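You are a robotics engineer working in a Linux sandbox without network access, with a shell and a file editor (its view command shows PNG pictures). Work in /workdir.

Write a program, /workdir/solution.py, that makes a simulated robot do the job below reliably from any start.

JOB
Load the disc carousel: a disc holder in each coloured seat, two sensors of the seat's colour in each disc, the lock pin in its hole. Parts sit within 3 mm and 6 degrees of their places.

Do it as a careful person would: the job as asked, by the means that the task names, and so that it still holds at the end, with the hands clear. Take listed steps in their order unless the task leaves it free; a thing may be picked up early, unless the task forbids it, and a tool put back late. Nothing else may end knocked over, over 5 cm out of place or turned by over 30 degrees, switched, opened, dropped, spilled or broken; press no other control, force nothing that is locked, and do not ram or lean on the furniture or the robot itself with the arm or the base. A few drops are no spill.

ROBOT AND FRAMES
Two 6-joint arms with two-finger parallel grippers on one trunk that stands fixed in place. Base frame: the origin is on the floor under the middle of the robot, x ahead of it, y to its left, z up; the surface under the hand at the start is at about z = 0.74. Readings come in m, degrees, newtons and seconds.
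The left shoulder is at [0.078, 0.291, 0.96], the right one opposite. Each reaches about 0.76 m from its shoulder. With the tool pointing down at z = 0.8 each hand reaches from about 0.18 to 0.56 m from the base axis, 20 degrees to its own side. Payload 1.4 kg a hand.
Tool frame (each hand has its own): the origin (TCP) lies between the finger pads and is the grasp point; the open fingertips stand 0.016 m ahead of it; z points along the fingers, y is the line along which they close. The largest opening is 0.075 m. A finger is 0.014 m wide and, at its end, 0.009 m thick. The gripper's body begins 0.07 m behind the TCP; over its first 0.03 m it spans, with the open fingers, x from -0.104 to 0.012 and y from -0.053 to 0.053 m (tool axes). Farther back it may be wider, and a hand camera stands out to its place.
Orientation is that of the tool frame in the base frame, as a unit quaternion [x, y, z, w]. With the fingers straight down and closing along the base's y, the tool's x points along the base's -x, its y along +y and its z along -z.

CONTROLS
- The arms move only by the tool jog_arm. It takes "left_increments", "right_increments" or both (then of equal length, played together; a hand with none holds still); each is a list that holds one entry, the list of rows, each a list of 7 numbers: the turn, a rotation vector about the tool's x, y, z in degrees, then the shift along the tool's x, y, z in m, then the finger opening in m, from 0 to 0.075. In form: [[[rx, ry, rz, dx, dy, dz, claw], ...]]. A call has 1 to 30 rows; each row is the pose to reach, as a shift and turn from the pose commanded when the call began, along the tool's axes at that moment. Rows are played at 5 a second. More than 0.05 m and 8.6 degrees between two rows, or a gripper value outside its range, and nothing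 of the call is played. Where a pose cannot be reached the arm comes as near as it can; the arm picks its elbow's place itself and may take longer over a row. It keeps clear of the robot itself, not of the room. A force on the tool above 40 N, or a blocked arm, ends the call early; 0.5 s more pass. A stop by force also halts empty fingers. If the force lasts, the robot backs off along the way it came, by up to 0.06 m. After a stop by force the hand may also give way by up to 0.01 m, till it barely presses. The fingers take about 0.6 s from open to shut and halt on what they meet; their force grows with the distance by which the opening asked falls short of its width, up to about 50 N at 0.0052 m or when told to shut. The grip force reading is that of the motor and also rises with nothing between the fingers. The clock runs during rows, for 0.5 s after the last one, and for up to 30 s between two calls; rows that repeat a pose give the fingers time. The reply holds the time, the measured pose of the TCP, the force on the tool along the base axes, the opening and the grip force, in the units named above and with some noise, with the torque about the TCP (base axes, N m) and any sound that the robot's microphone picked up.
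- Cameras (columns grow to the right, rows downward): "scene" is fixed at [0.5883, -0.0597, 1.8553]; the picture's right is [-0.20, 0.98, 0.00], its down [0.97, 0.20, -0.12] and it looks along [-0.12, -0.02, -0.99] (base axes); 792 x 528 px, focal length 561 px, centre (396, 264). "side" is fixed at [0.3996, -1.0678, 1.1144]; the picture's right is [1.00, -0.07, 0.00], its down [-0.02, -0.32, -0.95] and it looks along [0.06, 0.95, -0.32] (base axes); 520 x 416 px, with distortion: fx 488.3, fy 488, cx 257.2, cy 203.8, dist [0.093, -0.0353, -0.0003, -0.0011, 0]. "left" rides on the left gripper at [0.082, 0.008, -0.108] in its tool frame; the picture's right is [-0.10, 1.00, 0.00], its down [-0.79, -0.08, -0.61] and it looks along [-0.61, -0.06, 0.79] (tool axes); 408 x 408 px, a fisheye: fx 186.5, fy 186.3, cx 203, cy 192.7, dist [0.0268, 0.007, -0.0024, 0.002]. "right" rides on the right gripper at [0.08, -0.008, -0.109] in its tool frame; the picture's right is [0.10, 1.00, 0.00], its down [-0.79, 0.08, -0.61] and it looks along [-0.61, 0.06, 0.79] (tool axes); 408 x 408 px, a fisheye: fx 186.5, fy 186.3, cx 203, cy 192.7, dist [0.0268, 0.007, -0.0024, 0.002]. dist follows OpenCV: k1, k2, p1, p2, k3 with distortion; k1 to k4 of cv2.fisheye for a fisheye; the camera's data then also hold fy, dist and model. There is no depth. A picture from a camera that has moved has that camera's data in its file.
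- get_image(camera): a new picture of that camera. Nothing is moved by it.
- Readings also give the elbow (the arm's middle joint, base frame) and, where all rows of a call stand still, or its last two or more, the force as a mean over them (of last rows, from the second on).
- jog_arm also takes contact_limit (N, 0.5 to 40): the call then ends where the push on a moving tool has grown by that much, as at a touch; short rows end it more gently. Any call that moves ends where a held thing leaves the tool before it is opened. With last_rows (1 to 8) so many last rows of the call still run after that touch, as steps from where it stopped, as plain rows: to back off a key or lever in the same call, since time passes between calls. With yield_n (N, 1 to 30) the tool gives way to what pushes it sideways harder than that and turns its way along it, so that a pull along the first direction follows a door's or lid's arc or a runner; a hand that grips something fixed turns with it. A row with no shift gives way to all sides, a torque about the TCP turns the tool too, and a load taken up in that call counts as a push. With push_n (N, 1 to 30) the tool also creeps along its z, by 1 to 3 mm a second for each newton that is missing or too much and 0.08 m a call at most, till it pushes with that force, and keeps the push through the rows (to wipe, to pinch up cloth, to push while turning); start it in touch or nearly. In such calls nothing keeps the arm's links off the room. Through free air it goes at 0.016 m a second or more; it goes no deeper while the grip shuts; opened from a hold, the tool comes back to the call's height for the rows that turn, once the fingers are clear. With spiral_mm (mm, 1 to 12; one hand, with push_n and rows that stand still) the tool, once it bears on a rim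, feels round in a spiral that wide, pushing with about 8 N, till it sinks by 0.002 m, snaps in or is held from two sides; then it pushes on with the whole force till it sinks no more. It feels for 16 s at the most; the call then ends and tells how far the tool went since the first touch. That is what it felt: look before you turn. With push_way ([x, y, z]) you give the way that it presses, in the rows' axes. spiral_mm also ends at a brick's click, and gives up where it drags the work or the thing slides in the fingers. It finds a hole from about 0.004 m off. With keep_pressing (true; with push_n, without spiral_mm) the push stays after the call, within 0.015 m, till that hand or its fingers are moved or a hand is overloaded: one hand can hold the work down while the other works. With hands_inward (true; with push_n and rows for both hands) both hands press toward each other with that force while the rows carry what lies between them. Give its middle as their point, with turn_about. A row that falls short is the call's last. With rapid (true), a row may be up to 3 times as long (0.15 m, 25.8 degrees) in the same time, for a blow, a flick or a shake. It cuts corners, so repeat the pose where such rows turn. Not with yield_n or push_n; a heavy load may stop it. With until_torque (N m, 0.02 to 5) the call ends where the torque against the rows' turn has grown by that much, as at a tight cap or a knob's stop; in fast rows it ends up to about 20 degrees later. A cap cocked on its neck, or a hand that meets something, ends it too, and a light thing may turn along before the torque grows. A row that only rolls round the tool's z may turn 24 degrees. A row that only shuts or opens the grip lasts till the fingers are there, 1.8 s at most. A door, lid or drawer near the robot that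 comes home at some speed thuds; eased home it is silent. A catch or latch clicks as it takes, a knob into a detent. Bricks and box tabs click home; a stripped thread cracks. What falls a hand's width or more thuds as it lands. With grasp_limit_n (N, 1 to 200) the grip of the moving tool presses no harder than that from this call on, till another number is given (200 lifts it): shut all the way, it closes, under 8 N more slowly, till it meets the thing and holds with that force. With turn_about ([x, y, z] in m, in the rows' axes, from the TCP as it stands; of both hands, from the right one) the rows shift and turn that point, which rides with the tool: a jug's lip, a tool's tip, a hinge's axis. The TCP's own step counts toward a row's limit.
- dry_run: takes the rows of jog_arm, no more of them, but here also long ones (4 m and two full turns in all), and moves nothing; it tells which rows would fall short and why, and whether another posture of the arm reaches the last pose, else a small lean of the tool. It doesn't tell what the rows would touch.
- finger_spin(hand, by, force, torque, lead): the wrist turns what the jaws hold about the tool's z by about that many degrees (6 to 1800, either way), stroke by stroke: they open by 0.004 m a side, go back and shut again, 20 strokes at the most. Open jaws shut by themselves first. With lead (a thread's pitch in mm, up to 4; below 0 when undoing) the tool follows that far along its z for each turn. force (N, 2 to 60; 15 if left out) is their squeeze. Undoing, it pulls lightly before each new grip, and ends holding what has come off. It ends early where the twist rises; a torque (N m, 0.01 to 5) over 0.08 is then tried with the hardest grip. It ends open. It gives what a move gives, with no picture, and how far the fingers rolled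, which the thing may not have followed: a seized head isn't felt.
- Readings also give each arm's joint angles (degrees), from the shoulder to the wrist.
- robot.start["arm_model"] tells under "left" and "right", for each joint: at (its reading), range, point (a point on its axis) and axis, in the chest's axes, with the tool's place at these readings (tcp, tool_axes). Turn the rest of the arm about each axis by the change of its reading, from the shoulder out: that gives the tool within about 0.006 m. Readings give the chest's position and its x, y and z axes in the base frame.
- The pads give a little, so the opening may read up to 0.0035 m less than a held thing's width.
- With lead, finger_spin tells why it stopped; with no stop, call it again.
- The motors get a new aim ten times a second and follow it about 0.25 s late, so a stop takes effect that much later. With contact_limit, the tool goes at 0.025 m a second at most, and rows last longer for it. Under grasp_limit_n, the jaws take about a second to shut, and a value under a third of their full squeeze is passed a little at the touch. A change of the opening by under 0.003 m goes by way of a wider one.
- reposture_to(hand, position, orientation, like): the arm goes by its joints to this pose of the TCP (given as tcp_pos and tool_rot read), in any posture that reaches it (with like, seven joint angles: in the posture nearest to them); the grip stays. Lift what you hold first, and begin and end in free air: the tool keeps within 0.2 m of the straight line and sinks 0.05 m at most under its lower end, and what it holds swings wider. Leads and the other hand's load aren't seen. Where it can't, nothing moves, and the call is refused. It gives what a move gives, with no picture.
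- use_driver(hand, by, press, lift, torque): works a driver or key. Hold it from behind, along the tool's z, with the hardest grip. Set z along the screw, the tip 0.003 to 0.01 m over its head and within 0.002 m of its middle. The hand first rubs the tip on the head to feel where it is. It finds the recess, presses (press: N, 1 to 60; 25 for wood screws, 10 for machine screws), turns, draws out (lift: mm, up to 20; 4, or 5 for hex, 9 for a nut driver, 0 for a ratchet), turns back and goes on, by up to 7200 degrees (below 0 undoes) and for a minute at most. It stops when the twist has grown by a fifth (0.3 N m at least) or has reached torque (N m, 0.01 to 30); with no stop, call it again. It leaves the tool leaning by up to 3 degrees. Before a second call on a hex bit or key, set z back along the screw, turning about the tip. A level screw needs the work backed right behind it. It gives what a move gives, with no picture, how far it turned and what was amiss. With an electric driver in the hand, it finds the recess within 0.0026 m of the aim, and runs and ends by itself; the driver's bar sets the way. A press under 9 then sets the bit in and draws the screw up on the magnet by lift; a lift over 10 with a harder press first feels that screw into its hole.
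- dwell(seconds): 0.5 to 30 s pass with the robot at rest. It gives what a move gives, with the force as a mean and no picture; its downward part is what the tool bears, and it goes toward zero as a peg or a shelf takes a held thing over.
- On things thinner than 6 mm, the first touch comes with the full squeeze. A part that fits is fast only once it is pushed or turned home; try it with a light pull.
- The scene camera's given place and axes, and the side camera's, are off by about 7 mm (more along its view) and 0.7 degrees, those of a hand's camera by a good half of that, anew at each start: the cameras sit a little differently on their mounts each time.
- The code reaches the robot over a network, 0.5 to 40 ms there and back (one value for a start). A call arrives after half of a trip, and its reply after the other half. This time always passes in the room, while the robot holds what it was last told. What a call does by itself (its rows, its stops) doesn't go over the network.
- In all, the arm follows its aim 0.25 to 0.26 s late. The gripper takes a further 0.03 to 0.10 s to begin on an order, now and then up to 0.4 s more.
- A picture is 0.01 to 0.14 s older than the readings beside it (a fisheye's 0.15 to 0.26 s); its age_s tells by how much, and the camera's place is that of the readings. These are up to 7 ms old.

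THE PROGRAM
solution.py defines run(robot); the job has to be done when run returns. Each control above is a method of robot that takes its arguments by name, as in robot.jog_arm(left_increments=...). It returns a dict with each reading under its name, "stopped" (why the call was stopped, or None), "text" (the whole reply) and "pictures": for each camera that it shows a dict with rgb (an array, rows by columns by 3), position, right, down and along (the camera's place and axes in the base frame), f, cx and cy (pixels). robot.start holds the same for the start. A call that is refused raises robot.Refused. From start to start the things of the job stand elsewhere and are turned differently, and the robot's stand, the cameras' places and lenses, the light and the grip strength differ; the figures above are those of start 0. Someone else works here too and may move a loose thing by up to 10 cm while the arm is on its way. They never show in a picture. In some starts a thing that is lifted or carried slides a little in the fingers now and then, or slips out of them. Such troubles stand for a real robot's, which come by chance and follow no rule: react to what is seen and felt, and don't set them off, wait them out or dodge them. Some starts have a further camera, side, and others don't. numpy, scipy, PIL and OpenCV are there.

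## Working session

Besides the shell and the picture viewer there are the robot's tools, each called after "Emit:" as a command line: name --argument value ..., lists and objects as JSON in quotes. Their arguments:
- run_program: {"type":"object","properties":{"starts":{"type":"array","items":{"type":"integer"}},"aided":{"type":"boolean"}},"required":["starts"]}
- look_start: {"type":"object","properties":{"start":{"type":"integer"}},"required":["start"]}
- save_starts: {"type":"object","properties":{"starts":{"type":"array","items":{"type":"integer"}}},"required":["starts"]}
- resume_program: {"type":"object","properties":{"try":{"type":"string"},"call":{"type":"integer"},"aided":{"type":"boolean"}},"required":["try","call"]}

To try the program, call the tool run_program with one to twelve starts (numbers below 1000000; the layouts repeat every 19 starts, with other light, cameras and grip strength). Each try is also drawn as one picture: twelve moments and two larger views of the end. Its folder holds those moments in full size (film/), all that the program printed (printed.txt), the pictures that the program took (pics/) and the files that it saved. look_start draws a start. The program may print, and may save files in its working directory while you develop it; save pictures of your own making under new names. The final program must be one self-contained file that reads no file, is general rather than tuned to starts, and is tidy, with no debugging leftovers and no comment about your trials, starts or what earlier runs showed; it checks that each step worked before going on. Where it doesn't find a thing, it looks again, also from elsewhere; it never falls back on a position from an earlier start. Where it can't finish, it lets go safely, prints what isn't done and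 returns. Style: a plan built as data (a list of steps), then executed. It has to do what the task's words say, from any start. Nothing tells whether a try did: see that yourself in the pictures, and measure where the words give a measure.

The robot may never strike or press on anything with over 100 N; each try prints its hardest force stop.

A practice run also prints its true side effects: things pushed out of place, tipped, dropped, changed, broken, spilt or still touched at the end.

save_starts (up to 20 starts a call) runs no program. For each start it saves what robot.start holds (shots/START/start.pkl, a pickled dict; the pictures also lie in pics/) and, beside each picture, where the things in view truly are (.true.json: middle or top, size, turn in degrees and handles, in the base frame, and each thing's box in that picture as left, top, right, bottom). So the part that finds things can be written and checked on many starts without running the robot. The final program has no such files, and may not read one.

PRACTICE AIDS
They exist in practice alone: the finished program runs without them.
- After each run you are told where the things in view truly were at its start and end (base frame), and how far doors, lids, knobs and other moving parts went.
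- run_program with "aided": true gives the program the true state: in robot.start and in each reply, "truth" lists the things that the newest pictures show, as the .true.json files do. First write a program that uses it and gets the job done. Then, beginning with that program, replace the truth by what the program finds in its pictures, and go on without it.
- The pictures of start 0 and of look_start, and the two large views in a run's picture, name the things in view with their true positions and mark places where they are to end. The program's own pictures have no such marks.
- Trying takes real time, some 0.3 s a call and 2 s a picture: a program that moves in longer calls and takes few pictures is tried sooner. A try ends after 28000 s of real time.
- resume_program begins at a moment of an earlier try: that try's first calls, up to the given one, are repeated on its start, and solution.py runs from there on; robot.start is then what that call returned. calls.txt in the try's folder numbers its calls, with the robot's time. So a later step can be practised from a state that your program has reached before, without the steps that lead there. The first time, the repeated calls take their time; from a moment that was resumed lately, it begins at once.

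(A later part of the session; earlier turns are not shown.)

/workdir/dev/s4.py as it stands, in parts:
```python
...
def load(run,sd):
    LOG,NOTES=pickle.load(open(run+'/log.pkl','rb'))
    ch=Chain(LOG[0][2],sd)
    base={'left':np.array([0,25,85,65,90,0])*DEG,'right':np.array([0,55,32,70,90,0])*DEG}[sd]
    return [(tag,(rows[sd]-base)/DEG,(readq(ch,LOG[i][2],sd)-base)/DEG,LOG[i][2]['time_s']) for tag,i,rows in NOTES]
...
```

Emit:
run_program --starts '[139,140,141,142,143,144,145,146,147,148,150,151]'

```text
start 139: the program ran to its end; ended at 1005 s after 724 calls; force stops 0; side effects: none; picture: runs/050_start139/film.png
truly, at the start (base frame, m): disc holder middle [0.276, 0.209, 0.75], turned -144.0 degrees; green-top sensor middle [0.542, -0.364, 0.758], turned -123.0 degrees; green-top sensor middle [0.288, -0.533, 0.758], turned -33.0 degrees; disc holder middle [0.408, 0.16, 0.75], turned -14.0 degrees; blue-top sensor middle [0.551, -0.31, 0.758], turned -84.0 degrees; blue-top sensor middle [0.289, -0.189, 0.758], turned 93.0 degrees; disc holder middle [0.358, 0.388, 0.75], turned -72.0 degrees; purple-top sensor middle [0.233, -0.46, 0.758], turned -144.0 degrees; purple-top sensor middle [0.499, -0.434, 0.758], turned 172.0 degrees; disc holder middle [0.5, 0.238, 0.75], turned -51.0 degrees; red-top sensor middle [0.22, -0.376, 0.758], turned 105.0 degrees; red-top sensor middle [0.227, -0.249, 0.758], turned 104.0 degrees; disc holder middle [0.511, 0.065, 0.75], turned 109.0 degrees; yellow-top sensor middle [0.225, -0.319, 0.758], turned -145.0 degrees; yellow-top sensor middle [0.485, -0.242, 0.758], turned 167.0 degrees; lock pin middle [0.537, -0.2, 0.763], turned 107.0 degrees
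truly, at the end (base frame, m): disc holder middle [0.471, -0.069, 0.796], turned 90.0 degrees; green-top sensor middle [0.293, -0.131, 0.815], turned -54.0 degrees; green-top sensor middle [0.315, -0.117, 0.815], turned 126.0 degrees; disc holder middle [0.306, -0.123, 0.796], turned -54.0 degrees; blue-top sensor middle [0.403, -0.146, 0.815], turned -162.0 degrees; blue-top sensor middle [0.412, -0.171, 0.815], turned 17.0 degrees; disc holder middle [0.306, -0.017, 0.796], turned -127.0 degrees; purple-top sensor middle [0.486, -0.069, 0.815], turned -90.0 degrees; purple-top sensor middle [0.459, -0.07, 0.815], turned -90.0 degrees; disc holder middle [0.408, 0.016, 0.796], turned 161.0 degrees; red-top sensor middle [0.413, 0.03, 0.815], turned 162.0 degrees; red-top sensor middle [0.404, 0.006, 0.815], turned 161.0 degrees; disc holder middle [0.407, -0.156, 0.796], turned 18.0 degrees; yellow-top sensor middle [0.315, -0.023, 0.815], turned -126.0 degrees; yellow-top sensor middle [0.295, -0.007, 0.815], turned 54.0 degrees; lock pin middle [0.264, -0.07, 0.785], turned 122.0 degrees
The carousel is loaded and locked.

start 140: the program ran to its end; ended at 978 s after 701 calls; force stops 0; side effects: none; picture: runs/050_start140/film.png
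truly, at the start (base frame, m): disc holder middle [0.34, 0.032, 0.75], turned -28.0 degrees; green-top sensor middle [0.222, -0.279, 0.758], turned 30.0 degrees; green-top sensor middle [0.472, -0.509, 0.758], turned -61.0 degrees; disc holder middle [0.555, 0.162, 0.75], turned -115.0 degrees; blue-top sensor middle [0.498, -0.268, 0.758], turned 57.0 degrees; blue-top sensor middle [0.227, -0.355, 0.758], turned 126.0 degrees; disc holder middle [0.541, -0.132, 0.75], turned -54.0 degrees; purple-top sensor middle [0.227, -0.519, 0.758], turned 28.0 degrees; purple-top sensor middle [0.304, -0.657, 0.758], turned -3.0 degrees; disc holder middle [0.237, 0.113, 0.75], turned 160.0 degrees; red-top sensor middle [0.523, -0.591, 0.758], turned -104.0 degrees; red-top sensor middle [0.327, -0.319, 0.758], turned -163.0 degrees; disc holder middle [0.45, -0.016, 0.75], turned -114.0 degrees; yellow-top sensor middle [0.274, -0.277, 0.758], turned 154.0 degrees; yellow-top sensor middle [0.326, -0.398, 0.758], turned -165.0 degrees; lock pin middle [0.564, -0.375, 0.763], turned -50.0 degrees
truly, at the end (base frame, m): disc holder middle [0.407, -0.084, 0.796], turned 162.0 degrees; green-top sensor middle [0.294, -0.232, 0.815], turned 126.0 degrees; green-top sensor middle [0.316, -0.217, 0.815], turned 126.0 degrees; disc holder middle [0.306, -0.117, 0.796], turned -126.0 degrees; blue-top sensor middle [0.412, -0.27, 0.815], turned 19.0 degrees; blue-top sensor middle [0.404, -0.246, 0.815], turned -162.0 degrees; disc holder middle [0.407, -0.256, 0.796], turned 18.0 degrees; purple-top sensor middle [0.46, -0.169, 0.815], turned -90.0 degrees; purple-top sensor middle [0.485, -0.17, 0.815], turned 89.0 degrees; disc holder middle [0.47, -0.17, 0.796], turned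 90.0 degrees; red-top sensor middle [0.404, -0.094, 0.815], turned -17.0 degrees; red-top sensor middle [0.411, -0.07, 0.815], turned -18.0 degrees; disc holder middle [0.306, -0.224, 0.796], turned -54.0 degrees; yellow-top sensor middle [0.294, -0.109, 0.815], turned 54.0 degrees; yellow-top sensor middle [0.315, -0.123, 0.815], turned -125.0 degrees; lock pin middle [0.264, -0.17, 0.785], turned 85.0 degrees
The carousel is loaded and locked.

start 141: the program ran to its end; ended at 1007 s after 720 calls; force stops 0; side effects: none; picture: runs/050_start141/film.png
truly, at the start (base frame, m): disc holder middle [0.247, 0.044, 0.75], turned 167.0 degrees; green-top sensor middle [0.223, -0.305, 0.758], turned 80.0 degrees; green-top sensor middle [0.266, -0.222, 0.758], turned -15.0 degrees; disc holder middle [0.239, 0.202, 0.75], turned -82.0 degrees; blue-top sensor middle [0.525, -0.287, 0.758], turned -88.0 degrees; blue-top sensor middle [0.539, -0.399, 0.758], turned 160.0 degrees; disc holder middle [0.349, 0.119, 0.75], turned -58.0 degrees; purple-top sensor middle [0.428, -0.223, 0.758], turned -11.0 degrees; purple-top sensor middle [0.49, -0.198, 0.758], turned -16.0 degrees; disc holder middle [0.502, 0.2, 0.75], turned -119.0 degrees; red-top sensor middle [0.199, -0.108, 0.758], turned -59.0 degrees; red-top sensor middle [0.427, -0.584, 0.758], turned 114.0 degrees; disc holder middle [0.438, 0.352, 0.75], turned 129.0 degrees; yellow-top sensor middle [0.519, -0.005, 0.758], turned 54.0 degrees; yellow-top sensor middle [0.244, -0.414, 0.758], turned 115.0 degrees; lock pin middle [0.221, -0.243, 0.763], turned -179.0 degrees
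truly, at the end (base frame, m): disc holder middle [0.407, -0.156, 0.796], turned 18.0 degrees; green-top sensor middle [0.295, -0.132, 0.815], turned 127.0 degrees; green-top sensor middle [0.315, -0.116, 0.815], turned 126.0 degrees; disc holder middle [0.306, -0.123, 0.796], turned -54.0 degrees; blue-top sensor middle [0.404, -0.145, 0.815], turned -161.0 degrees; blue-top sensor middle [0.412, -0.169, 0.815], turned -162.0 degrees; disc holder middle [0.47, -0.07, 0.796], turned 91.0 degrees; purple-top sensor middle [0.484, -0.07, 0.815], turned -89.0 degrees; purple-top sensor middle [0.459, -0.069, 0.815], turned 91.0 degrees; disc holder middle [0.408, 0.017, 0.796], turned 162.0 degrees; red-top sensor middle [0.405, 0.006, 0.815], turned -18.0 degrees; red-top sensor middle [0.412, 0.03, 0.815], turned 162.0 degrees; disc holder middle [0.306, -0.017, 0.796], turned -126.0 degrees; yellow-top sensor middle [0.295, -0.008, 0.815], turned -127.0 degrees; yellow-top sensor middle [0.315, -0.023, 0.815], turned 54.0 degrees; lock pin middle [0.264, -0.069, 0.785], turned -89.0 degrees
The carousel is loaded and locked.

start 142: the program ran to its end; ended at 1203 s after 831 calls; force stops 0; side effects: none; picture: runs/050_start142/film.png
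truly, at the start (base frame, m): disc holder middle [0.339, 0.335, 0.75], turned 68.0 degrees; green-top sensor middle [0.391, -0.142, 0.758], turned -159.0 degrees; green-top sensor middle [0.594, -0.467, 0.758], turned 99.0 degrees; disc holder middle [0.49, 0.147, 0.75], turned -38.0 degrees; blue-top sensor middle [0.452, -0.522, 0.758], turned -179.0 degrees; blue-top sensor middle [0.648, -0.415, 0.758], turned -110.0 degrees; disc holder middle [0.584, 0.226, 0.75], turned 75.0 degrees; purple-top sensor middle [0.636, -0.28, 0.758], turned -145.0 degrees; purple-top sensor middle [0.323, -0.19, 0.758], turned 170.0 degrees; disc holder middle [0.476, 0.324, 0.75], turned -126.0 degrees; red-top sensor middle [0.695, -0.263, 0.758], turned 72.0 degrees; red-top sensor middle [0.331, -0.077, 0.758], turned -31.0 degrees; disc holder middle [0.609, 0.133, 0.75], turned 178.0 degrees; yellow-top sensor middle [0.59, -0.14, 0.758], turned -91.0 degrees; yellow-top sensor middle [0.32, -0.337, 0.758], turned 39.0 degrees; lock pin middle [0.327, -0.453, 0.763], turned -70.0 degrees
truly, at the end (base frame, m): disc holder middle [0.407, 0.034, 0.796], turned -126.0 degrees; green-top sensor middle [0.396, -0.083, 0.815], turned 126.0 degrees; green-top sensor middle [0.417, -0.067, 0.815], turned 126.0 degrees; disc holder middle [0.408, -0.074, 0.796], turned -54.0 degrees; blue-top sensor middle [0.503, -0.096, 0.815], turned -163.0 degrees; blue-top sensor middle [0.512, -0.12, 0.815], turned 18.0 degrees; disc holder middle [0.571, -0.02, 0.796], turned 91.0 degrees; purple-top sensor middle [0.586, -0.02, 0.815], turned 91.0 degrees; purple-top sensor middle [0.56, -0.019, 0.815], turned 91.0 degrees; disc holder middle [0.508, 0.067, 0.796], turned 162.0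 degrees; red-top sensor middle [0.514, 0.081, 0.815], turned 163.0 degrees; red-top sensor middle [0.505, 0.056, 0.815], turned -18.0 degrees; disc holder middle [0.507, -0.106, 0.796], turned 17.0 degrees; yellow-top sensor middle [0.395, 0.044, 0.815], turned -126.0 degrees; yellow-top sensor middle [0.415, 0.027, 0.815], turned 53.0 degrees; lock pin middle [0.364, -0.02, 0.785], turned -10.0 degrees
the part isn't where it was
The carousel is loaded and locked.

start 143: the program ran to its end; ended at 1058 s after 754 calls; force stops 0; side effects: none; picture: runs/050_start143/film.png
truly, at the start (base frame, m): disc holder middle [0.352, 0.193, 0.75], turned 72.0 degrees; green-top sensor middle [0.464, -0.377, 0.758], turned 111.0 degrees; green-top sensor middle [0.273, -0.208, 0.758], turned 161.0 degrees; disc holder middle [0.583, 0.167, 0.75], turned -142.0 degrees; blue-top sensor middle [0.524, 0.044, 0.758], turned -71.0 degrees; blue-top sensor middle [0.329, -0.563, 0.758], turned 139.0 degrees; disc holder middle [0.565, -0.112, 0.75], turned 1.0 degrees; purple-top sensor middle [0.229, -0.274, 0.758], turned -150.0 degrees; purple-top sensor middle [0.437, -0.432, 0.758], turned 106.0 degrees; disc holder middle [0.346, 0.305, 0.75], turned -31.0 degrees; red-top sensor middle [0.222, -0.422, 0.758], turned 4.0 degrees; red-top sensor middle [0.561, -0.179, 0.758], turned -159.0 degrees; disc holder middle [0.444, 0.136, 0.75], turned -94.0 degrees; yellow-top sensor middle [0.267, -0.17, 0.758], turned -9.0 degrees; yellow-top sensor middle [0.367, -0.515, 0.758], turned -55.0 degrees; lock pin middle [0.55, -0.279, 0.763], turned 175.0 degrees
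truly, at the end (base frame, m): disc holder middle [0.469, -0.07, 0.796], turned 89.0 degrees; green-top sensor middle [0.316, -0.117, 0.815], turned -55.0 degrees; green-top sensor middle [0.294, -0.132, 0.815], turned 124.0 degrees; disc holder middle [0.306, -0.123, 0.796], turned -55.0 degrees; blue-top sensor middle [0.412, -0.17, 0.815], turned 20.0 degrees; blue-top sensor middle [0.404, -0.145, 0.815], turned -162.0 degrees; disc holder middle [0.407, -0.156, 0.796], turned 18.0 degrees; purple-top sensor middle [0.484, -0.071, 0.815], turned 89.0 degrees; purple-top sensor middle [0.458, -0.071, 0.815], turned -91.0 degrees; disc holder middle [0.307, -0.017, 0.796], turned -126.0 degrees; red-top sensor middle [0.412, 0.031, 0.815], turned 162.0 degrees; red-top sensor middle [0.404, 0.006, 0.815], turned 162.0 degrees; disc holder middle [0.407, 0.016, 0.796], turned 162.0 degrees; yellow-top sensor middle [0.295, -0.008, 0.815], turned 55.0 degrees; yellow-top sensor middle [0.316, -0.024, 0.815], turned 55.0 degrees; lock pin middle [0.264, -0.07, 0.785], turned -96.0 degrees
The carousel is loaded and locked.

start 144: the program ran to its end; ended at 1060 s after 731 calls; force stops 0; side effects: none; picture: runs/050_start144/film.png
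truly, at the start (base frame, m): disc holder middle [0.372, 0.187, 0.75], turned 11.0 degrees; green-top sensor middle [0.595, -0.021, 0.758], turned 53.0 degrees; green-top sensor middle [0.585, -0.34, 0.758], turned 119.0 degrees; disc holder middle [0.308, 0.35, 0.75], turned 2.0 degrees; blue-top sensor middle [0.276, 0.014, 0.758], turned -27.0 degrees; blue-top sensor middle [0.294, -0.088, 0.758], turned 144.0 degrees; disc holder middle [0.528, 0.384, 0.75], turned 111.0 degrees; purple-top sensor middle [0.522, -0.094, 0.758], turned 175.0 degrees; purple-top sensor middle [0.582, -0.165, 0.758], turned 169.0 degrees; disc holder middle [0.54, 0.179, 0.75], turned 81.0 degrees; red-top sensor middle [0.282, -0.211, 0.758], turned 89.0 degrees; red-top sensor middle [0.481, -0.15, 0.758], turned 6.0 degrees; disc holder middle [0.414, 0.301, 0.75], turned -108.0 degrees; yellow-top sensor middle [0.527, -0.143, 0.758], turned 1.0 degrees; yellow-top sensor middle [0.377, -0.44, 0.758], turned -60.0 degrees; lock pin middle [0.513, -0.261, 0.763], turned -113.0 degrees
truly, at the end (base frame, m): disc holder middle [0.458, -0.056, 0.796], turned 18.0 degrees; green-top sensor middle [0.344, -0.032, 0.815], turned -54.0 degrees; green-top sensor middle [0.366, -0.018, 0.815], turned -55.0 degrees; disc holder middle [0.52, 0.031, 0.796], turned 90.0 degrees; blue-top sensor middle [0.463, -0.07, 0.815], turned -161.0 degrees; blue-top sensor middle [0.455, -0.046, 0.815], turned 18.0 degrees; disc holder middle [0.457, 0.115, 0.796], turned 162.0 degrees; purple-top sensor middle [0.534, 0.031, 0.815], turned 90.0 degrees; purple-top sensor middle [0.508, 0.03, 0.815], turned 90.0 degrees; disc holder middle [0.356, 0.082, 0.796], turned -126.0 degrees;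 red-top sensor middle [0.454, 0.104, 0.815], turned 162.0 degrees; red-top sensor middle [0.462, 0.129, 0.815], turned -18.0 degrees; disc holder middle [0.357, -0.024, 0.796], turned -54.0 degrees; yellow-top sensor middle [0.344, 0.091, 0.815], turned -126.0 degrees; yellow-top sensor middle [0.366, 0.076, 0.815], turned 54.0 degrees; lock pin middle [0.314, 0.03, 0.785], turned 97.0 degrees
The carousel is loaded and locked.

start 145: the program ran to its end; ended at 1065 s after 750 calls; force stops 0; side effects: none; picture: runs/050_start145/film.png
truly, at the start (base frame, m): disc holder middle [0.37, 0.165, 0.75], turned 27.0 degrees; green-top sensor middle [0.566, -0.393, 0.758], turned -25.0 degrees; green-top sensor middle [0.342, -0.348, 0.758], turned -90.0 degrees; disc holder middle [0.432, 0.288, 0.75], turned -117.0 degrees; blue-top sensor middle [0.604, -0.341, 0.758], turned -171.0 degrees; blue-top sensor middle [0.363, -0.464, 0.758], turned -138.0 degrees; disc holder middle [0.516, 0.185, 0.75], turned 74.0 degrees; purple-top sensor middle [0.633, -0.064, 0.758], turned -130.0 degrees; purple-top sensor middle [0.322, -0.275, 0.758], turned 25.0 degrees; disc holder middle [0.621, 0.323, 0.75], turned 159.0 degrees; red-top sensor middle [0.313, 0.02, 0.758], turned 171.0 degrees; red-top sensor middle [0.501, -0.186, 0.758], turned 47.0 degrees; disc holder middle [0.61, 0.111, 0.75], turned -88.0 degrees; yellow-top sensor middle [0.653, -0.251, 0.758], turned -122.0 degrees; yellow-top sensor middle [0.339, -0.156, 0.758], turned 61.0 degrees; lock pin middle [0.488, -0.474, 0.763], turned 96.0 degrees
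truly, at the end (base frame, m): disc holder middle [0.406, -0.073, 0.796], turned -54.0 degrees; green-top sensor middle [0.394, -0.081, 0.815], turned -54.0 degrees; green-top sensor middle [0.415, -0.067, 0.815], turned -54.0 degrees; disc holder middle [0.507, 0.066, 0.796], turned 162.0 degrees; blue-top sensor middle [0.511, -0.121, 0.815], turned 19.0 degrees; blue-top sensor middle [0.503, -0.096, 0.815], turned -163.0 degrees; disc holder middle [0.406, 0.033, 0.796], turned -127.0 degrees; purple-top sensor middle [0.559, -0.02, 0.815], turned 92.0 degrees; purple-top sensor middle [0.585, -0.019, 0.815], turned 91.0 degrees; disc holder middle [0.57, -0.019, 0.796], turned 91.0 degrees; red-top sensor middle [0.504, 0.056, 0.815], turned 163.0 degrees; red-top sensor middle [0.511, 0.08, 0.815], turned -18.0 degrees; disc holder middle [0.507, -0.106, 0.796], turned 18.0 degrees; yellow-top sensor middle [0.395, 0.043, 0.815], turned -127.0 degrees; yellow-top sensor middle [0.415, 0.027, 0.815], turned -127.0 degrees; lock pin middle [0.364, -0.02, 0.785], turned 141.0 degrees
the left arm was stopped: stopped in row 6 (left hand): the held thing left the tool; the commanded pose is now the measured one
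The carousel is loaded and locked.

start 146: the program ran to its end; ended at 986 s after 693 calls; force stops 0; side effects: none; picture: runs/050_start146/film.png
truly, at the start (base frame, m): disc holder middle [0.299, 0.044, 0.75], turned -119.0 degrees; green-top sensor middle [0.537, -0.246, 0.758], turned 109.0 degrees; green-top sensor middle [0.495, -0.489, 0.758], turned 93.0 degrees; disc holder middle [0.315, 0.291, 0.75], turned -87.0 degrees; blue-top sensor middle [0.4, -0.497, 0.758], turned 147.0 degrees; blue-top sensor middle [0.278, -0.271, 0.758], turned 163.0 degrees; disc holder middle [0.631, 0.036, 0.75], turned -116.0 degrees; purple-top sensor middle [0.505, -0.418, 0.758], turned 84.0 degrees; purple-top sensor middle [0.374, -0.212, 0.758], turned -136.0 degrees; disc holder middle [0.401, 0.188, 0.75], turned 168.0 degrees; red-top sensor middle [0.276, -0.351, 0.758], turned -78.0 degrees; red-top sensor middle [0.293, -0.215, 0.758], turned 100.0 degrees; disc holder middle [0.566, 0.251, 0.75], turned -80.0 degrees; yellow-top sensor middle [0.658, -0.31, 0.758], turned 43.0 degrees; yellow-top sensor middle [0.28, -0.469, 0.758], turned -169.0 degrees; lock pin middle [0.62, -0.255, 0.763], turned -32.0 degrees
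truly, at the end (base frame, m): disc holder middle [0.357, -0.123, 0.796], turned -55.0 degrees; green-top sensor middle [0.346, -0.132, 0.815], turned 125.0 degrees; green-top sensor middle [0.366, -0.117, 0.815], turned -54.0 degrees; disc holder middle [0.458, 0.016, 0.796], turned 163.0 degrees; blue-top sensor middle [0.462, -0.17, 0.815], turned 18.0 degrees; blue-top sensor middle [0.454, -0.145, 0.815], turned -163.0 degrees; disc holder middle [0.457, -0.156, 0.796], turned 17.0 degrees; purple-top sensor middle [0.509, -0.07, 0.815], turned 90.0 degrees; purple-top sensor middle [0.535, -0.07, 0.815], turned -89.0 degrees; disc holder middle [0.52, -0.07, 0.796], turned 91.0 degrees; red-top sensor middle [0.463, 0.031, 0.815], turned -17.0 degrees; red-top sensor middle [0.455, 0.006, 0.815], turned 164.0 degrees; disc holder middle [0.356, -0.017, 0.796], turned -126.0 degrees; yellow-top sensor middle [0.344, -0.008, 0.815], turned -125.0 degrees; yellow-top sensor middle [0.366, -0.023, 0.815], turned -125.0 degrees; lock pin middle [0.314, -0.07, 0.785], turned 104.0 degrees
The carousel is loaded and locked.

start 147: the program ran to its end; ended at 1025 s after 723 calls; force stops 0; side effects: none; picture: runs/050_start147/film.png
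truly, at the start (base frame, m): disc holder middle [0.308, 0.1, 0.75], turned -179.0 degrees; green-top sensor middle [0.361, -0.469, 0.758], turned 125.0 degrees; green-top sensor middle [0.604, -0.355, 0.758], turned 59.0 degrees; disc holder middle [0.569, 0.095, 0.75], turned -28.0 degrees; blue-top sensor middle [0.499, -0.164, 0.758], turned 13.0 degrees; blue-top sensor middle [0.586, -0.126, 0.758], turned 4.0 degrees; disc holder middle [0.458, 0.442, 0.75], turned 19.0 degrees; purple-top sensor middle [0.274, -0.195, 0.758], turned -165.0 degrees; purple-top sensor middle [0.456, -0.373, 0.758], turned 124.0 degrees; disc holder middle [0.397, 0.311, 0.75], turned 48.0 degrees; red-top sensor middle [0.527, -0.363, 0.758], turned 170.0 degrees; red-top sensor middle [0.332, -0.158, 0.758], turned 53.0 degrees; disc holder middle [0.457, 0.15, 0.75], turned 148.0 degrees; yellow-top sensor middle [0.26, -0.026, 0.758], turned -100.0 degrees; yellow-top sensor middle [0.386, -0.178, 0.758], turned 154.0 degrees; lock pin middle [0.28, -0.386, 0.763], turned 130.0 degrees
truly, at the end (base frame, m): disc holder middle [0.357, 0.033, 0.796], turned -125.0 degrees; green-top sensor middle [0.365, -0.067, 0.815], turned -54.0 degrees; green-top sensor middle [0.345, -0.081, 0.815], turned 126.0 degrees; disc holder middle [0.458, -0.106, 0.796], turned 18.0 degrees; blue-top sensor middle [0.454, -0.095, 0.815], turned -162.0 degrees; blue-top sensor middle [0.462, -0.12, 0.815], turned -163.0 degrees; disc holder middle [0.521, -0.021, 0.796], turned 91.0 degrees; purple-top sensor middle [0.51, -0.021, 0.815], turned 90.0 degrees; purple-top sensor middle [0.536, -0.02, 0.815], turned 90.0 degrees; disc holder middle [0.457, 0.066, 0.796], turned 162.0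 degrees; red-top sensor middle [0.454, 0.056, 0.815], turned 163.0 degrees; red-top sensor middle [0.462, 0.08, 0.815], turned 161.0 degrees; disc holder middle [0.356, -0.073, 0.796], turned -54.0 degrees; yellow-top sensor middle [0.367, 0.026, 0.815], turned -125.0 degrees; yellow-top sensor middle [0.346, 0.042, 0.815], turned -126.0 degrees; lock pin middle [0.314, -0.02, 0.785], turned 177.0 degrees
The carousel is loaded and locked.

start 148: the program ran to its end; ended at 1063 s after 763 calls; force stops 0; side effects: none; picture: runs/050_start148/film.png
truly, at the start (base frame, m): disc holder middle [0.311, 0.047, 0.75], turned 41.0 degrees; green-top sensor middle [0.248, -0.244, 0.758], turned 143.0 degrees; green-top sensor middle [0.492, -0.408, 0.758], turned -157.0 degrees; disc holder middle [0.569, 0.16, 0.75], turned -154.0 degrees; blue-top sensor middle [0.445, -0.253, 0.758], turned 175.0 degrees; blue-top sensor middle [0.536, -0.475, 0.758], turned 147.0 degrees; disc holder middle [0.429, 0.101, 0.75], turned 76.0 degrees; purple-top sensor middle [0.603, -0.356, 0.758], turned -174.0 degrees; purple-top sensor middle [0.457, -0.455, 0.758], turned -77.0 degrees; disc holder middle [0.396, 0.267, 0.75], turned 80.0 degrees; red-top sensor middle [0.226, -0.38, 0.758], turned -22.0 degrees; red-top sensor middle [0.318, -0.256, 0.758], turned -30.0 degrees; disc holder middle [0.53, -0.039, 0.75], turned -36.0 degrees; yellow-top sensor middle [0.52, -0.518, 0.758], turned -39.0 degrees; yellow-top sensor middle [0.231, -0.077, 0.758], turned 154.0 degrees; lock pin middle [0.501, -0.236, 0.763], turned 111.0 degrees
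truly, at the end (base frame, m): disc holder middle [0.471, -0.12, 0.796], turned 92.0 degrees; green-top sensor middle [0.295, -0.182, 0.815], turned 127.0 degrees; green-top sensor middle [0.316, -0.168, 0.815], turned -54.0 degrees; disc holder middle [0.307, -0.174, 0.796], turned -53.0 degrees; blue-top sensor middle [0.413, -0.221, 0.815], turned -161.0 degrees; blue-top sensor middle [0.404, -0.196, 0.815], turned -161.0 degrees; disc holder middle [0.307, -0.067, 0.796], turned -125.0 degrees; purple-top sensor middle [0.486, -0.12, 0.815], turned -88.0 degrees; purple-top sensor middle [0.46, -0.121, 0.815], turned 92.0 degrees; disc holder middle [0.408, -0.033, 0.796], turned 163.0 degrees; red-top sensor middle [0.405, -0.044, 0.815], turned -17.0 degrees; red-top sensor middle [0.413, -0.019, 0.815], turned 163.0 degrees; disc holder middle [0.408, -0.207, 0.796], turned 18.0 degrees; yellow-top sensor middle [0.317, -0.073, 0.815], turned 55.0 degrees; yellow-top sensor middle [0.296, -0.059, 0.815], turned 53.0 degrees; lock pin middle [0.264, -0.12, 0.785], turned 110.0 degrees
The carousel is loaded and locked.

start 150: the program ran to its end; ended at 1015 s after 730 calls; force stops 0; side effects: none; picture: runs/050_start150/film.png
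truly, at the start (base frame, m): disc holder middle [0.48, 0.286, 0.75], turned -26.0 degrees; green-top sensor middle [0.497, -0.217, 0.758], turned 159.0 degrees; green-top sensor middle [0.418, -0.64, 0.758], turned 163.0 degrees; disc holder middle [0.293, 0.066, 0.75], turned -69.0 degrees; blue-top sensor middle [0.478, -0.459, 0.758], turned -100.0 degrees; blue-top sensor middle [0.28, -0.238, 0.758], turned -119.0 degrees; disc holder middle [0.372, 0.344, 0.75], turned -129.0 degrees; purple-top sensor middle [0.371, -0.59, 0.758], turned 49.0 degrees; purple-top sensor middle [0.45, -0.514, 0.758], turned -152.0 degrees; disc holder middle [0.348, 0.162, 0.75], turned -29.0 degrees; red-top sensor middle [0.224, 0.052, 0.758], turned -114.0 degrees; red-top sensor middle [0.237, -0.272, 0.758], turned 163.0 degrees; disc holder middle [0.462, 0.154, 0.75], turned 170.0 degrees; yellow-top sensor middle [0.235, -0.443, 0.758], turned -62.0 degrees; yellow-top sensor middle [0.427, -0.26, 0.758], turned 156.0 degrees; lock pin middle [0.562, -0.266, 0.763], turned -27.0 degrees
truly, at the end (base frame, m): disc holder middle [0.407, -0.206, 0.796], turned 17.0 degrees; green-top sensor middle [0.295, -0.183, 0.815], turned -54.0 degrees; green-top sensor middle [0.316, -0.167, 0.815], turned -54.0 degrees; disc holder middle [0.47, -0.12, 0.796], turned 91.0 degrees; blue-top sensor middle [0.405, -0.195, 0.815], turned -164.0 degrees; blue-top sensor middle [0.412, -0.219, 0.815], turned 17.0 degrees; disc holder middle [0.408, -0.034, 0.796], turned 162.0 degrees; purple-top sensor middle [0.459, -0.12, 0.815], turned -88.0 degrees; purple-top sensor middle [0.486, -0.12, 0.815], turned -89.0 degrees; disc holder middle [0.307, -0.174, 0.796], turned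 -54.0 degrees; red-top sensor middle [0.413, -0.02, 0.815], turned -18.0 degrees; red-top sensor middle [0.405, -0.044, 0.815], turned 162.0 degrees; disc holder middle [0.306, -0.067, 0.796], turned -126.0 degrees; yellow-top sensor middle [0.316, -0.073, 0.815], turned 54.0 degrees; yellow-top sensor middle [0.295, -0.058, 0.815], turned 55.0 degrees; lock pin middle [0.264, -0.12, 0.785], turned 62.0 degrees
The carousel is loaded and locked.

start 151: the program ran to its end; ended at 1197 s after 842 calls; force stops 0; side effects: none; picture: runs/050_start151/film.png
truly, at the start (base frame, m): disc holder middle [0.308, 0.08, 0.75], turned -113.0 degrees; green-top sensor middle [0.217, -0.375, 0.758], turned 10.0 degrees; green-top sensor middle [0.468, -0.481, 0.758], turned -57.0 degrees; disc holder middle [0.428, 0.069, 0.75], turned -135.0 degrees; blue-top sensor middle [0.522, -0.475, 0.758], turned 51.0 degrees; blue-top sensor middle [0.443, -0.27, 0.758], turned -22.0 degrees; disc holder middle [0.216, 0.03, 0.75], turned 177.0 degrees; purple-top sensor middle [0.328, -0.271, 0.758], turned -131.0 degrees; purple-top sensor middle [0.516, -0.404, 0.758], turned -164.0 degrees; disc holder middle [0.348, 0.255, 0.75], turned 77.0 degrees; red-top sensor middle [0.282, -0.263, 0.758], turned -116.0 degrees; red-top sensor middle [0.223, -0.495, 0.758], turned 8.0 degrees; disc holder middle [0.238, 0.19, 0.75], turned 17.0 degrees; yellow-top sensor middle [0.388, -0.649, 0.758], turned -43.0 degrees; yellow-top sensor middle [0.206, -0.235, 0.758], turned -151.0 degrees; lock pin middle [0.528, -0.238, 0.763], turned -117.0 degrees
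truly, at the end (base frame, m): disc holder middle [0.47, -0.12, 0.796], turned 89.0 degrees; green-top sensor middle [0.296, -0.183, 0.815], turned 125.0 degrees; green-top sensor middle [0.316, -0.168, 0.815], turned 125.0 degrees; disc holder middle [0.307, -0.174, 0.796], turned -54.0 degrees; blue-top sensor middle [0.404, -0.196, 0.815], turned -162.0 degrees; blue-top sensor middle [0.412, -0.22, 0.815], turned 18.0 degrees; disc holder middle [0.407, -0.206, 0.796], turned 18.0 degrees; purple-top sensor middle [0.485, -0.12, 0.815], turned -91.0 degrees; purple-top sensor middle [0.458, -0.12, 0.815], turned -90.0 degrees; disc holder middle [0.407, -0.034, 0.796], turned 161.0 degrees; red-top sensor middle [0.412, -0.02, 0.815], turned 161.0 degrees; red-top sensor middle [0.403, -0.045, 0.815], turned -19.0 degrees; disc holder middle [0.306, -0.067, 0.796], turned -126.0 degrees; yellow-top sensor middle [0.315, -0.074, 0.815], turned 54.0 degrees; yellow-top sensor middle [0.295, -0.059, 0.815], turned 54.0 degrees; lock pin middle [0.264, -0.12, 0.785], turned -60.0 degrees
the right arm was stopped: stopped in row 13 (right hand): the held thing left the tool; the commanded pose is now the measured one
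The carousel is loaded and locked.
```

```bash
cd /workdir && ls runs/050_start145 runs/050_start145/film | head -40; cat > tmp/check050.py <<'P'
import numpy as np
# end truth copied from the run's reply: 5 discs, then sensors (g,g,b,b,p,p,r,r,y,y), then pin
E={
139:([(471,-69,90),(306,-123,-54),(306,-17,-127),(408,16,161),(407,-156,18)],[(293,-131,-54),(315,-117,126),(403,-146,-162),(412,-171,17),(486,-69,-90),(459,-70,-90),(413,30,162),(404,6,161),(315,-23,-126),(295,-7,54)],(264,-70)),
140:([(407,-84,162),(306,-117,-126),(407,-256,18),(470,-170,90),(306,-224,-54)],[(294,-232,126),(316,-217,126),(412,-270,19),(404,-246,-162),(460,-169,-90),(485,-170,89),(404,-94,-17),(411,-70,-18),(294,-109,54),(315,-123,-125)],(264,-170)),
141:([(407,-156,18),(306,-123,-54),(470,-70,91),(408,17,162),(306,-17,-126)],[(295,-132,127),(315,-116,126),(404,-145,-161),(412,-169,-162),(484,-70,-89),(459,-69,91),(405,6,-18),(412,30,162),(295,-8,-127),(315,-23,54)],(264,-69)),
142:([(407,34,-126),(408,-74,-54),(571,-20,91),(508,67,162),(507,-106,17)],[(396,-83,126),(417,-67,126),(503,-96,-163),(512,-120,18),(586,-20,91),(560,-19,91),(514,81,163),(505,56,-18),(395,44,-126),(415,27,53)],(364,-20)),
143:([(469,-70,89),(306,-123,-55),(407,-156,18),(307,-17,-126),(407,16,162)],[(316,-117,-55),(294,-132,124),(412,-170,20),(404,-145,-162),(484,-71,89),(458,-71,-91),(412,31,162),(404,6,162),(295,-8,55),(316,-24,55)],(264,-70)),
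144:([(458,-56,18),(520,31,90),(457,115,162),(356,82,-126),(357,-24,-54)],[(344,-32,-54),(366,-18,-55),(463,-70,-161),(455,-46,18),(534,31,90),(508,30,90),(454,104,162),(462,129,-18),(344,91,-126),(366,76,54)],(314,30)),
145:([(406,-73,-54),(507,66,162),(406,33,-127),(570,-19,91),(507,-106,18)],[(394,-81,-54),(415,-67,-54),(511,-121,19),(503,-96,-163),(559,-20,92),(585,-19,91),(504,56,163),(511,80,-18),(395,43,-127),(415,27,-127)],(364,-20)),
146:([(357,-123,-55),(458,16,163),(457,-156,17),(520,-70,91),(356,-17,-126)],[(346,-132,125),(366,-117,-54),(462,-170,18),(454,-145,-163),(509,-70,90),(535,-70,-89),(463,31,-17),(455,6,164),(344,-8,-125),(366,-23,-125)],(314,-70)),
147:([(357,33,-125),(458,-106,18),(521,-21,91),(457,66,162),(356,-73,-54)],[(365,-67,-54),(345,-81,126),(454,-95,-162),(462,-120,-163),(510,-21,90),(536,-20,90),(454,56,163),(462,80,161),(367,26,-125),(346,42,-126)],(314,-20)),
148:([(471,-120,92),(307,-174,-53),(307,-67,-125),(408,-33,163),(408,-207,18)],[(295,-182,127),(316,-168,-54),(413,-221,-161),(404,-196,-161),(486,-120,-88),(460,-121,92),(405,-44,-17),(413,-19,163),(317,-73,55),(296,-59,53)],(264,-120)),
150:([(407,-206,17),(470,-120,91),(408,-34,162),(307,-174,-54),(306,-67,-126)],[(295,-183,-54),(316,-167,-54),(405,-195,-164),(412,-219,17),(459,-120,-88),(486,-120,-89),(413,-20,-18),(405,-44,162),(316,-73,54),(295,-58,55)],(264,-120)),
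151:([(470,-120,89),(307,-174,-54),(407,-206,18),(407,-34,161),(306,-67,-126)],[(296,-183,125),(316,-168,125),(404,-196,-162),(412,-220,18),(485,-120,-91),(458,-120,-90),(412,-20,161),(403,-45,-19),(315,-74,54),(295,-59,54)],(264,-120)),
}
ang=dict(zip('prygb',np.arange(5)*72))
for s,(D,S,P) in E.items():
    c=np.round((np.array(P)+(116,0))/10)*10
    w=lambda a:np.array([np.cos(np.radians(a)),np.sin(np.radians(a))])
    wr=lambda a,m:abs((a+m/2)%m-m/2)
    dd=[min((np.linalg.norm(np.array(d[:2])-c-92*w(a)),wr(d[2]-a-90,360)) for d in D) for a in ang.values()]
    ss=[min((np.linalg.norm(np.array(x[:2])-c-r*w(ang[k])),wr(x[2]-ang[k]-90,180)) for x in S[2*i:2*i+2]) for i,k in enumerate('gbpry') for r in (79,105)]
    print(s,'disc %.1f mm %d deg | sensor %.1f mm %d deg | pin %.1f mm'%(*np.max(dd,0),*np.max(ss,0),np.linalg.norm(P-c+(116,0))))
P
python3 tmp/check050.py
```

```text
runs/050_start145:
calls.txt
film
film.png
pics
printed.txt
solution.py

runs/050_start145/film:
00_0s.png
01_28s.png
02_65s.png
03_119s.png
04_174s.png
05_248s.png
06_350s.png
07_482s.png
08_635s.png
09_794s.png
10_930s.png
11_1065s.png
139 disc 2.1 mm 1 deg | sensor 2.2 mm 1 deg | pin 0.0 mm
140 disc 2.1 mm 0 deg | sensor 1.5 mm 1 deg | pin 0.0 mm
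141 disc 2.1 mm 1 deg | sensor 1.2 mm 1 deg | pin 1.0 mm
142 disc 2.4 mm 1 deg | sensor 2.3 mm 1 deg | pin 0.0 mm
143 disc 3.0 mm 1 deg | sensor 1.4 mm 2 deg | pin 0.0 mm
144 disc 2.9 mm 0 deg | sensor 1.6 mm 1 deg | pin 0.0 mm
145 disc 2.2 mm 1 deg | sensor 1.8 mm 2 deg | pin 0.0 mm
146 disc 2.1 mm 1 deg | sensor 1.3 mm 2 deg | pin 0.0 mm
147 disc 2.1 mm 1 deg | sensor 1.4 mm 1 deg | pin 0.0 mm
148 disc 1.8 mm 2 deg | sensor 1.6 mm 2 deg | pin 0.0 mm
150 disc 2.1 mm 1 deg | sensor 1.3 mm 2 deg | pin 0.0 mm
151 disc 2.1 mm 1 deg | sensor 1.6 mm 1 deg | pin 0.0 mm
```

View /workdir/runs/050_start145/film.png

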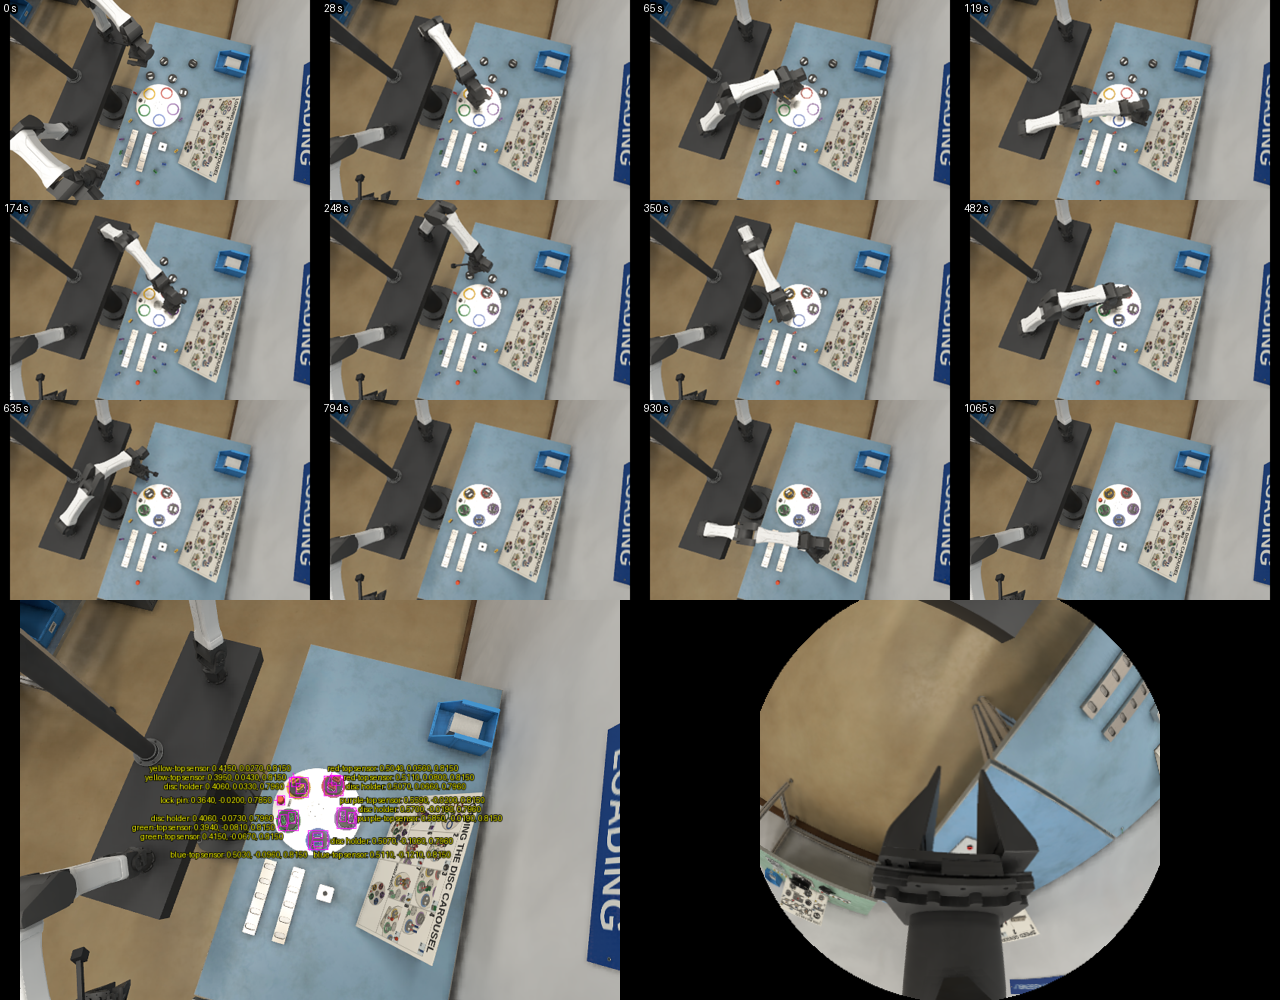

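View /workdir/runs/050_start151/film.png

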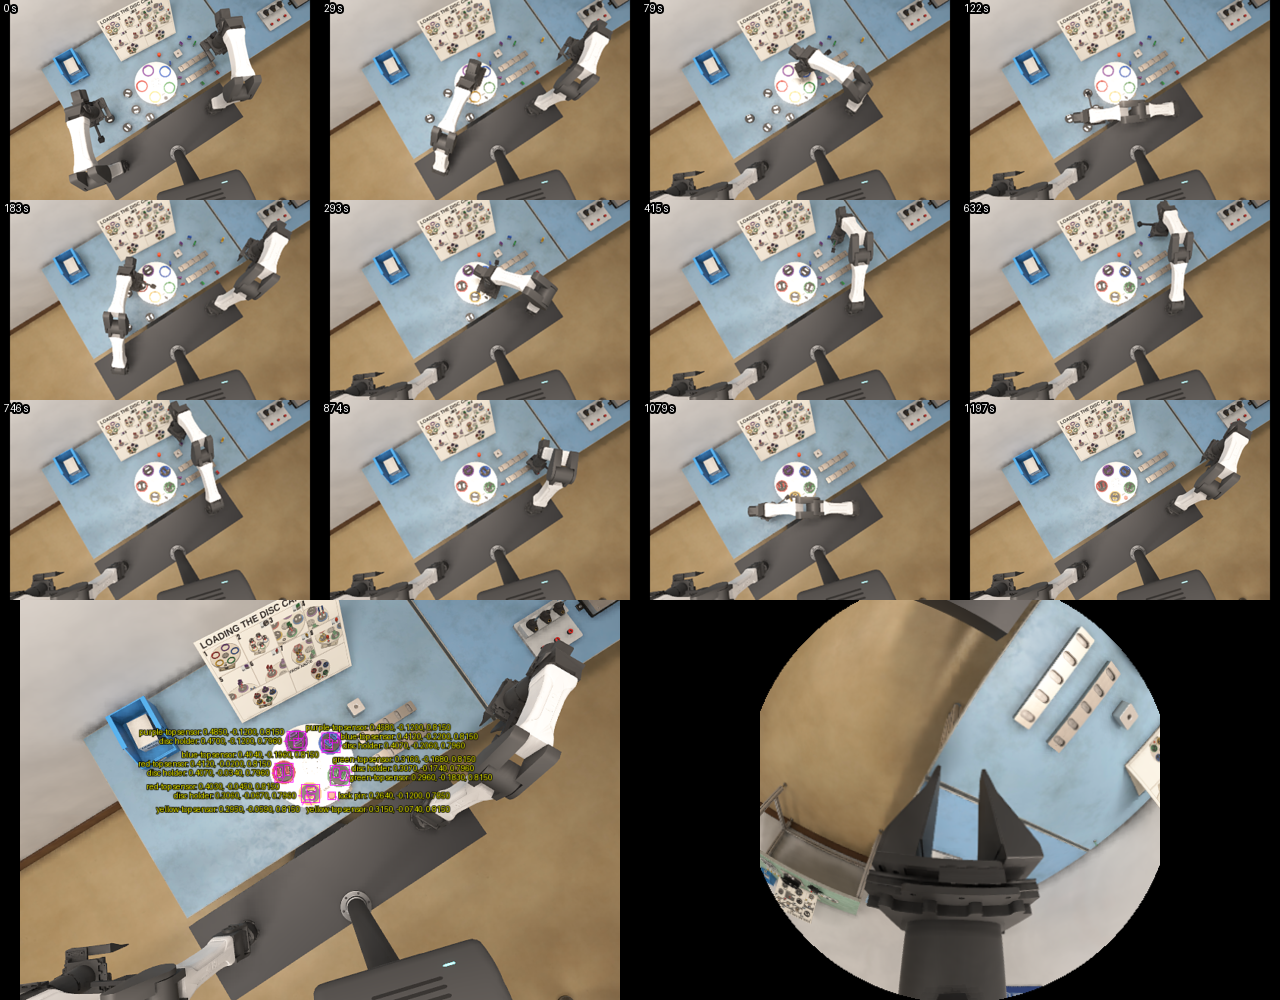

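```bash
cd /workdir && f=$(ls shots/*/pics/*scene.true.json 2>/dev/null | head -1); echo $f; python3 - "$f" <<'P'
import json,sys
d=json.load(open(sys.argv[1]))
print(type(d), list(d)[:3] if isinstance(d,dict) else len(d))
items=d if isinstance(d,list) else [x for v in d.values() if isinstance(v,list) for x in v]
for x in items[:3]: print(x)
print({(x.get('name') if isinstance(x,dict) else x) for x in items})
P
sed -i 's/c-92\*w(a)/c-(92-(29-25.3)\/2)*w(a)/' tmp/check050.py && python3 tmp/check050.py
grep -n "left the tool" runs/050_start145/calls.txt runs/050_start151/calls.txt | cut -c1-250; head -3 runs/050_start145/calls.txt | cut -c1-250
```

```text
shots/0/pics/000_scene.true.json
<class 'dict'> ['time_s', 'things']
{'name': 'disc holder', 'centre': [0.4, 0.18, 0.75], 'size': [0.058, 0.054, 0.02], 'yaw': 104.0, 'tilt': 0, 'foot_top_z': [0.74, 0.76], 'box': [511, 249, 543, 278]}
{'name': 'green-top sensor', 'centre': [0.673, -0.194, 0.758], 'size': [0.028, 0.011, 0.036], 'yaw': -121.0, 'tilt': 0, 'foot_top_z': [0.74, 0.776], 'box': [304, 356, 318, 368]}
{'name': 'green-top sensor', 'centre': [0.59, -0.457, 0.758], 'size': [0.028, 0.011, 0.036], 'yaw': 131.0, 'tilt': 0, 'foot_top_z': [0.74, 0.776], 'box': [178, 287, 198, 298]}
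{'disc holder', 'yellow-top sensor', 'purple-top sensor', 'green-top sensor', 'red-top sensor', 'lock pin', 'blue-top sensor'}
139 disc 1.3 mm 1 deg | sensor 2.2 mm 1 deg | pin 0.0 mm
140 disc 1.5 mm 0 deg | sensor 1.5 mm 1 deg | pin 0.0 mm
141 disc 1.3 mm 1 deg | sensor 1.2 mm 1 deg | pin 1.0 mm
142 disc 1.4 mm 1 deg | sensor 2.3 mm 1 deg | pin 0.0 mm
143 disc 1.2 mm 1 deg | sensor 1.4 mm 2 deg | pin 0.0 mm
144 disc 1.5 mm 0 deg | sensor 1.6 mm 1 deg | pin 0.0 mm
145 disc 1.1 mm 1 deg | sensor 1.8 mm 2 deg | pin 0.0 mm
146 disc 1.1 mm 1 deg | sensor 1.3 mm 2 deg | pin 0.0 mm
147 disc 1.3 mm 1 deg | sensor 1.4 mm 1 deg | pin 0.0 mm
148 disc 1.3 mm 2 deg | sensor 1.6 mm 2 deg | pin 0.0 mm
150 disc 1.1 mm 1 deg | sensor 1.3 mm 2 deg | pin 0.0 mm
151 disc 1.1 mm 1 deg | sensor 1.6 mm 1 deg | pin 0.0 mm
1 5.2 s jog_arm
2 6.0 s reposture_to
3 9.3 s jog_arm
```

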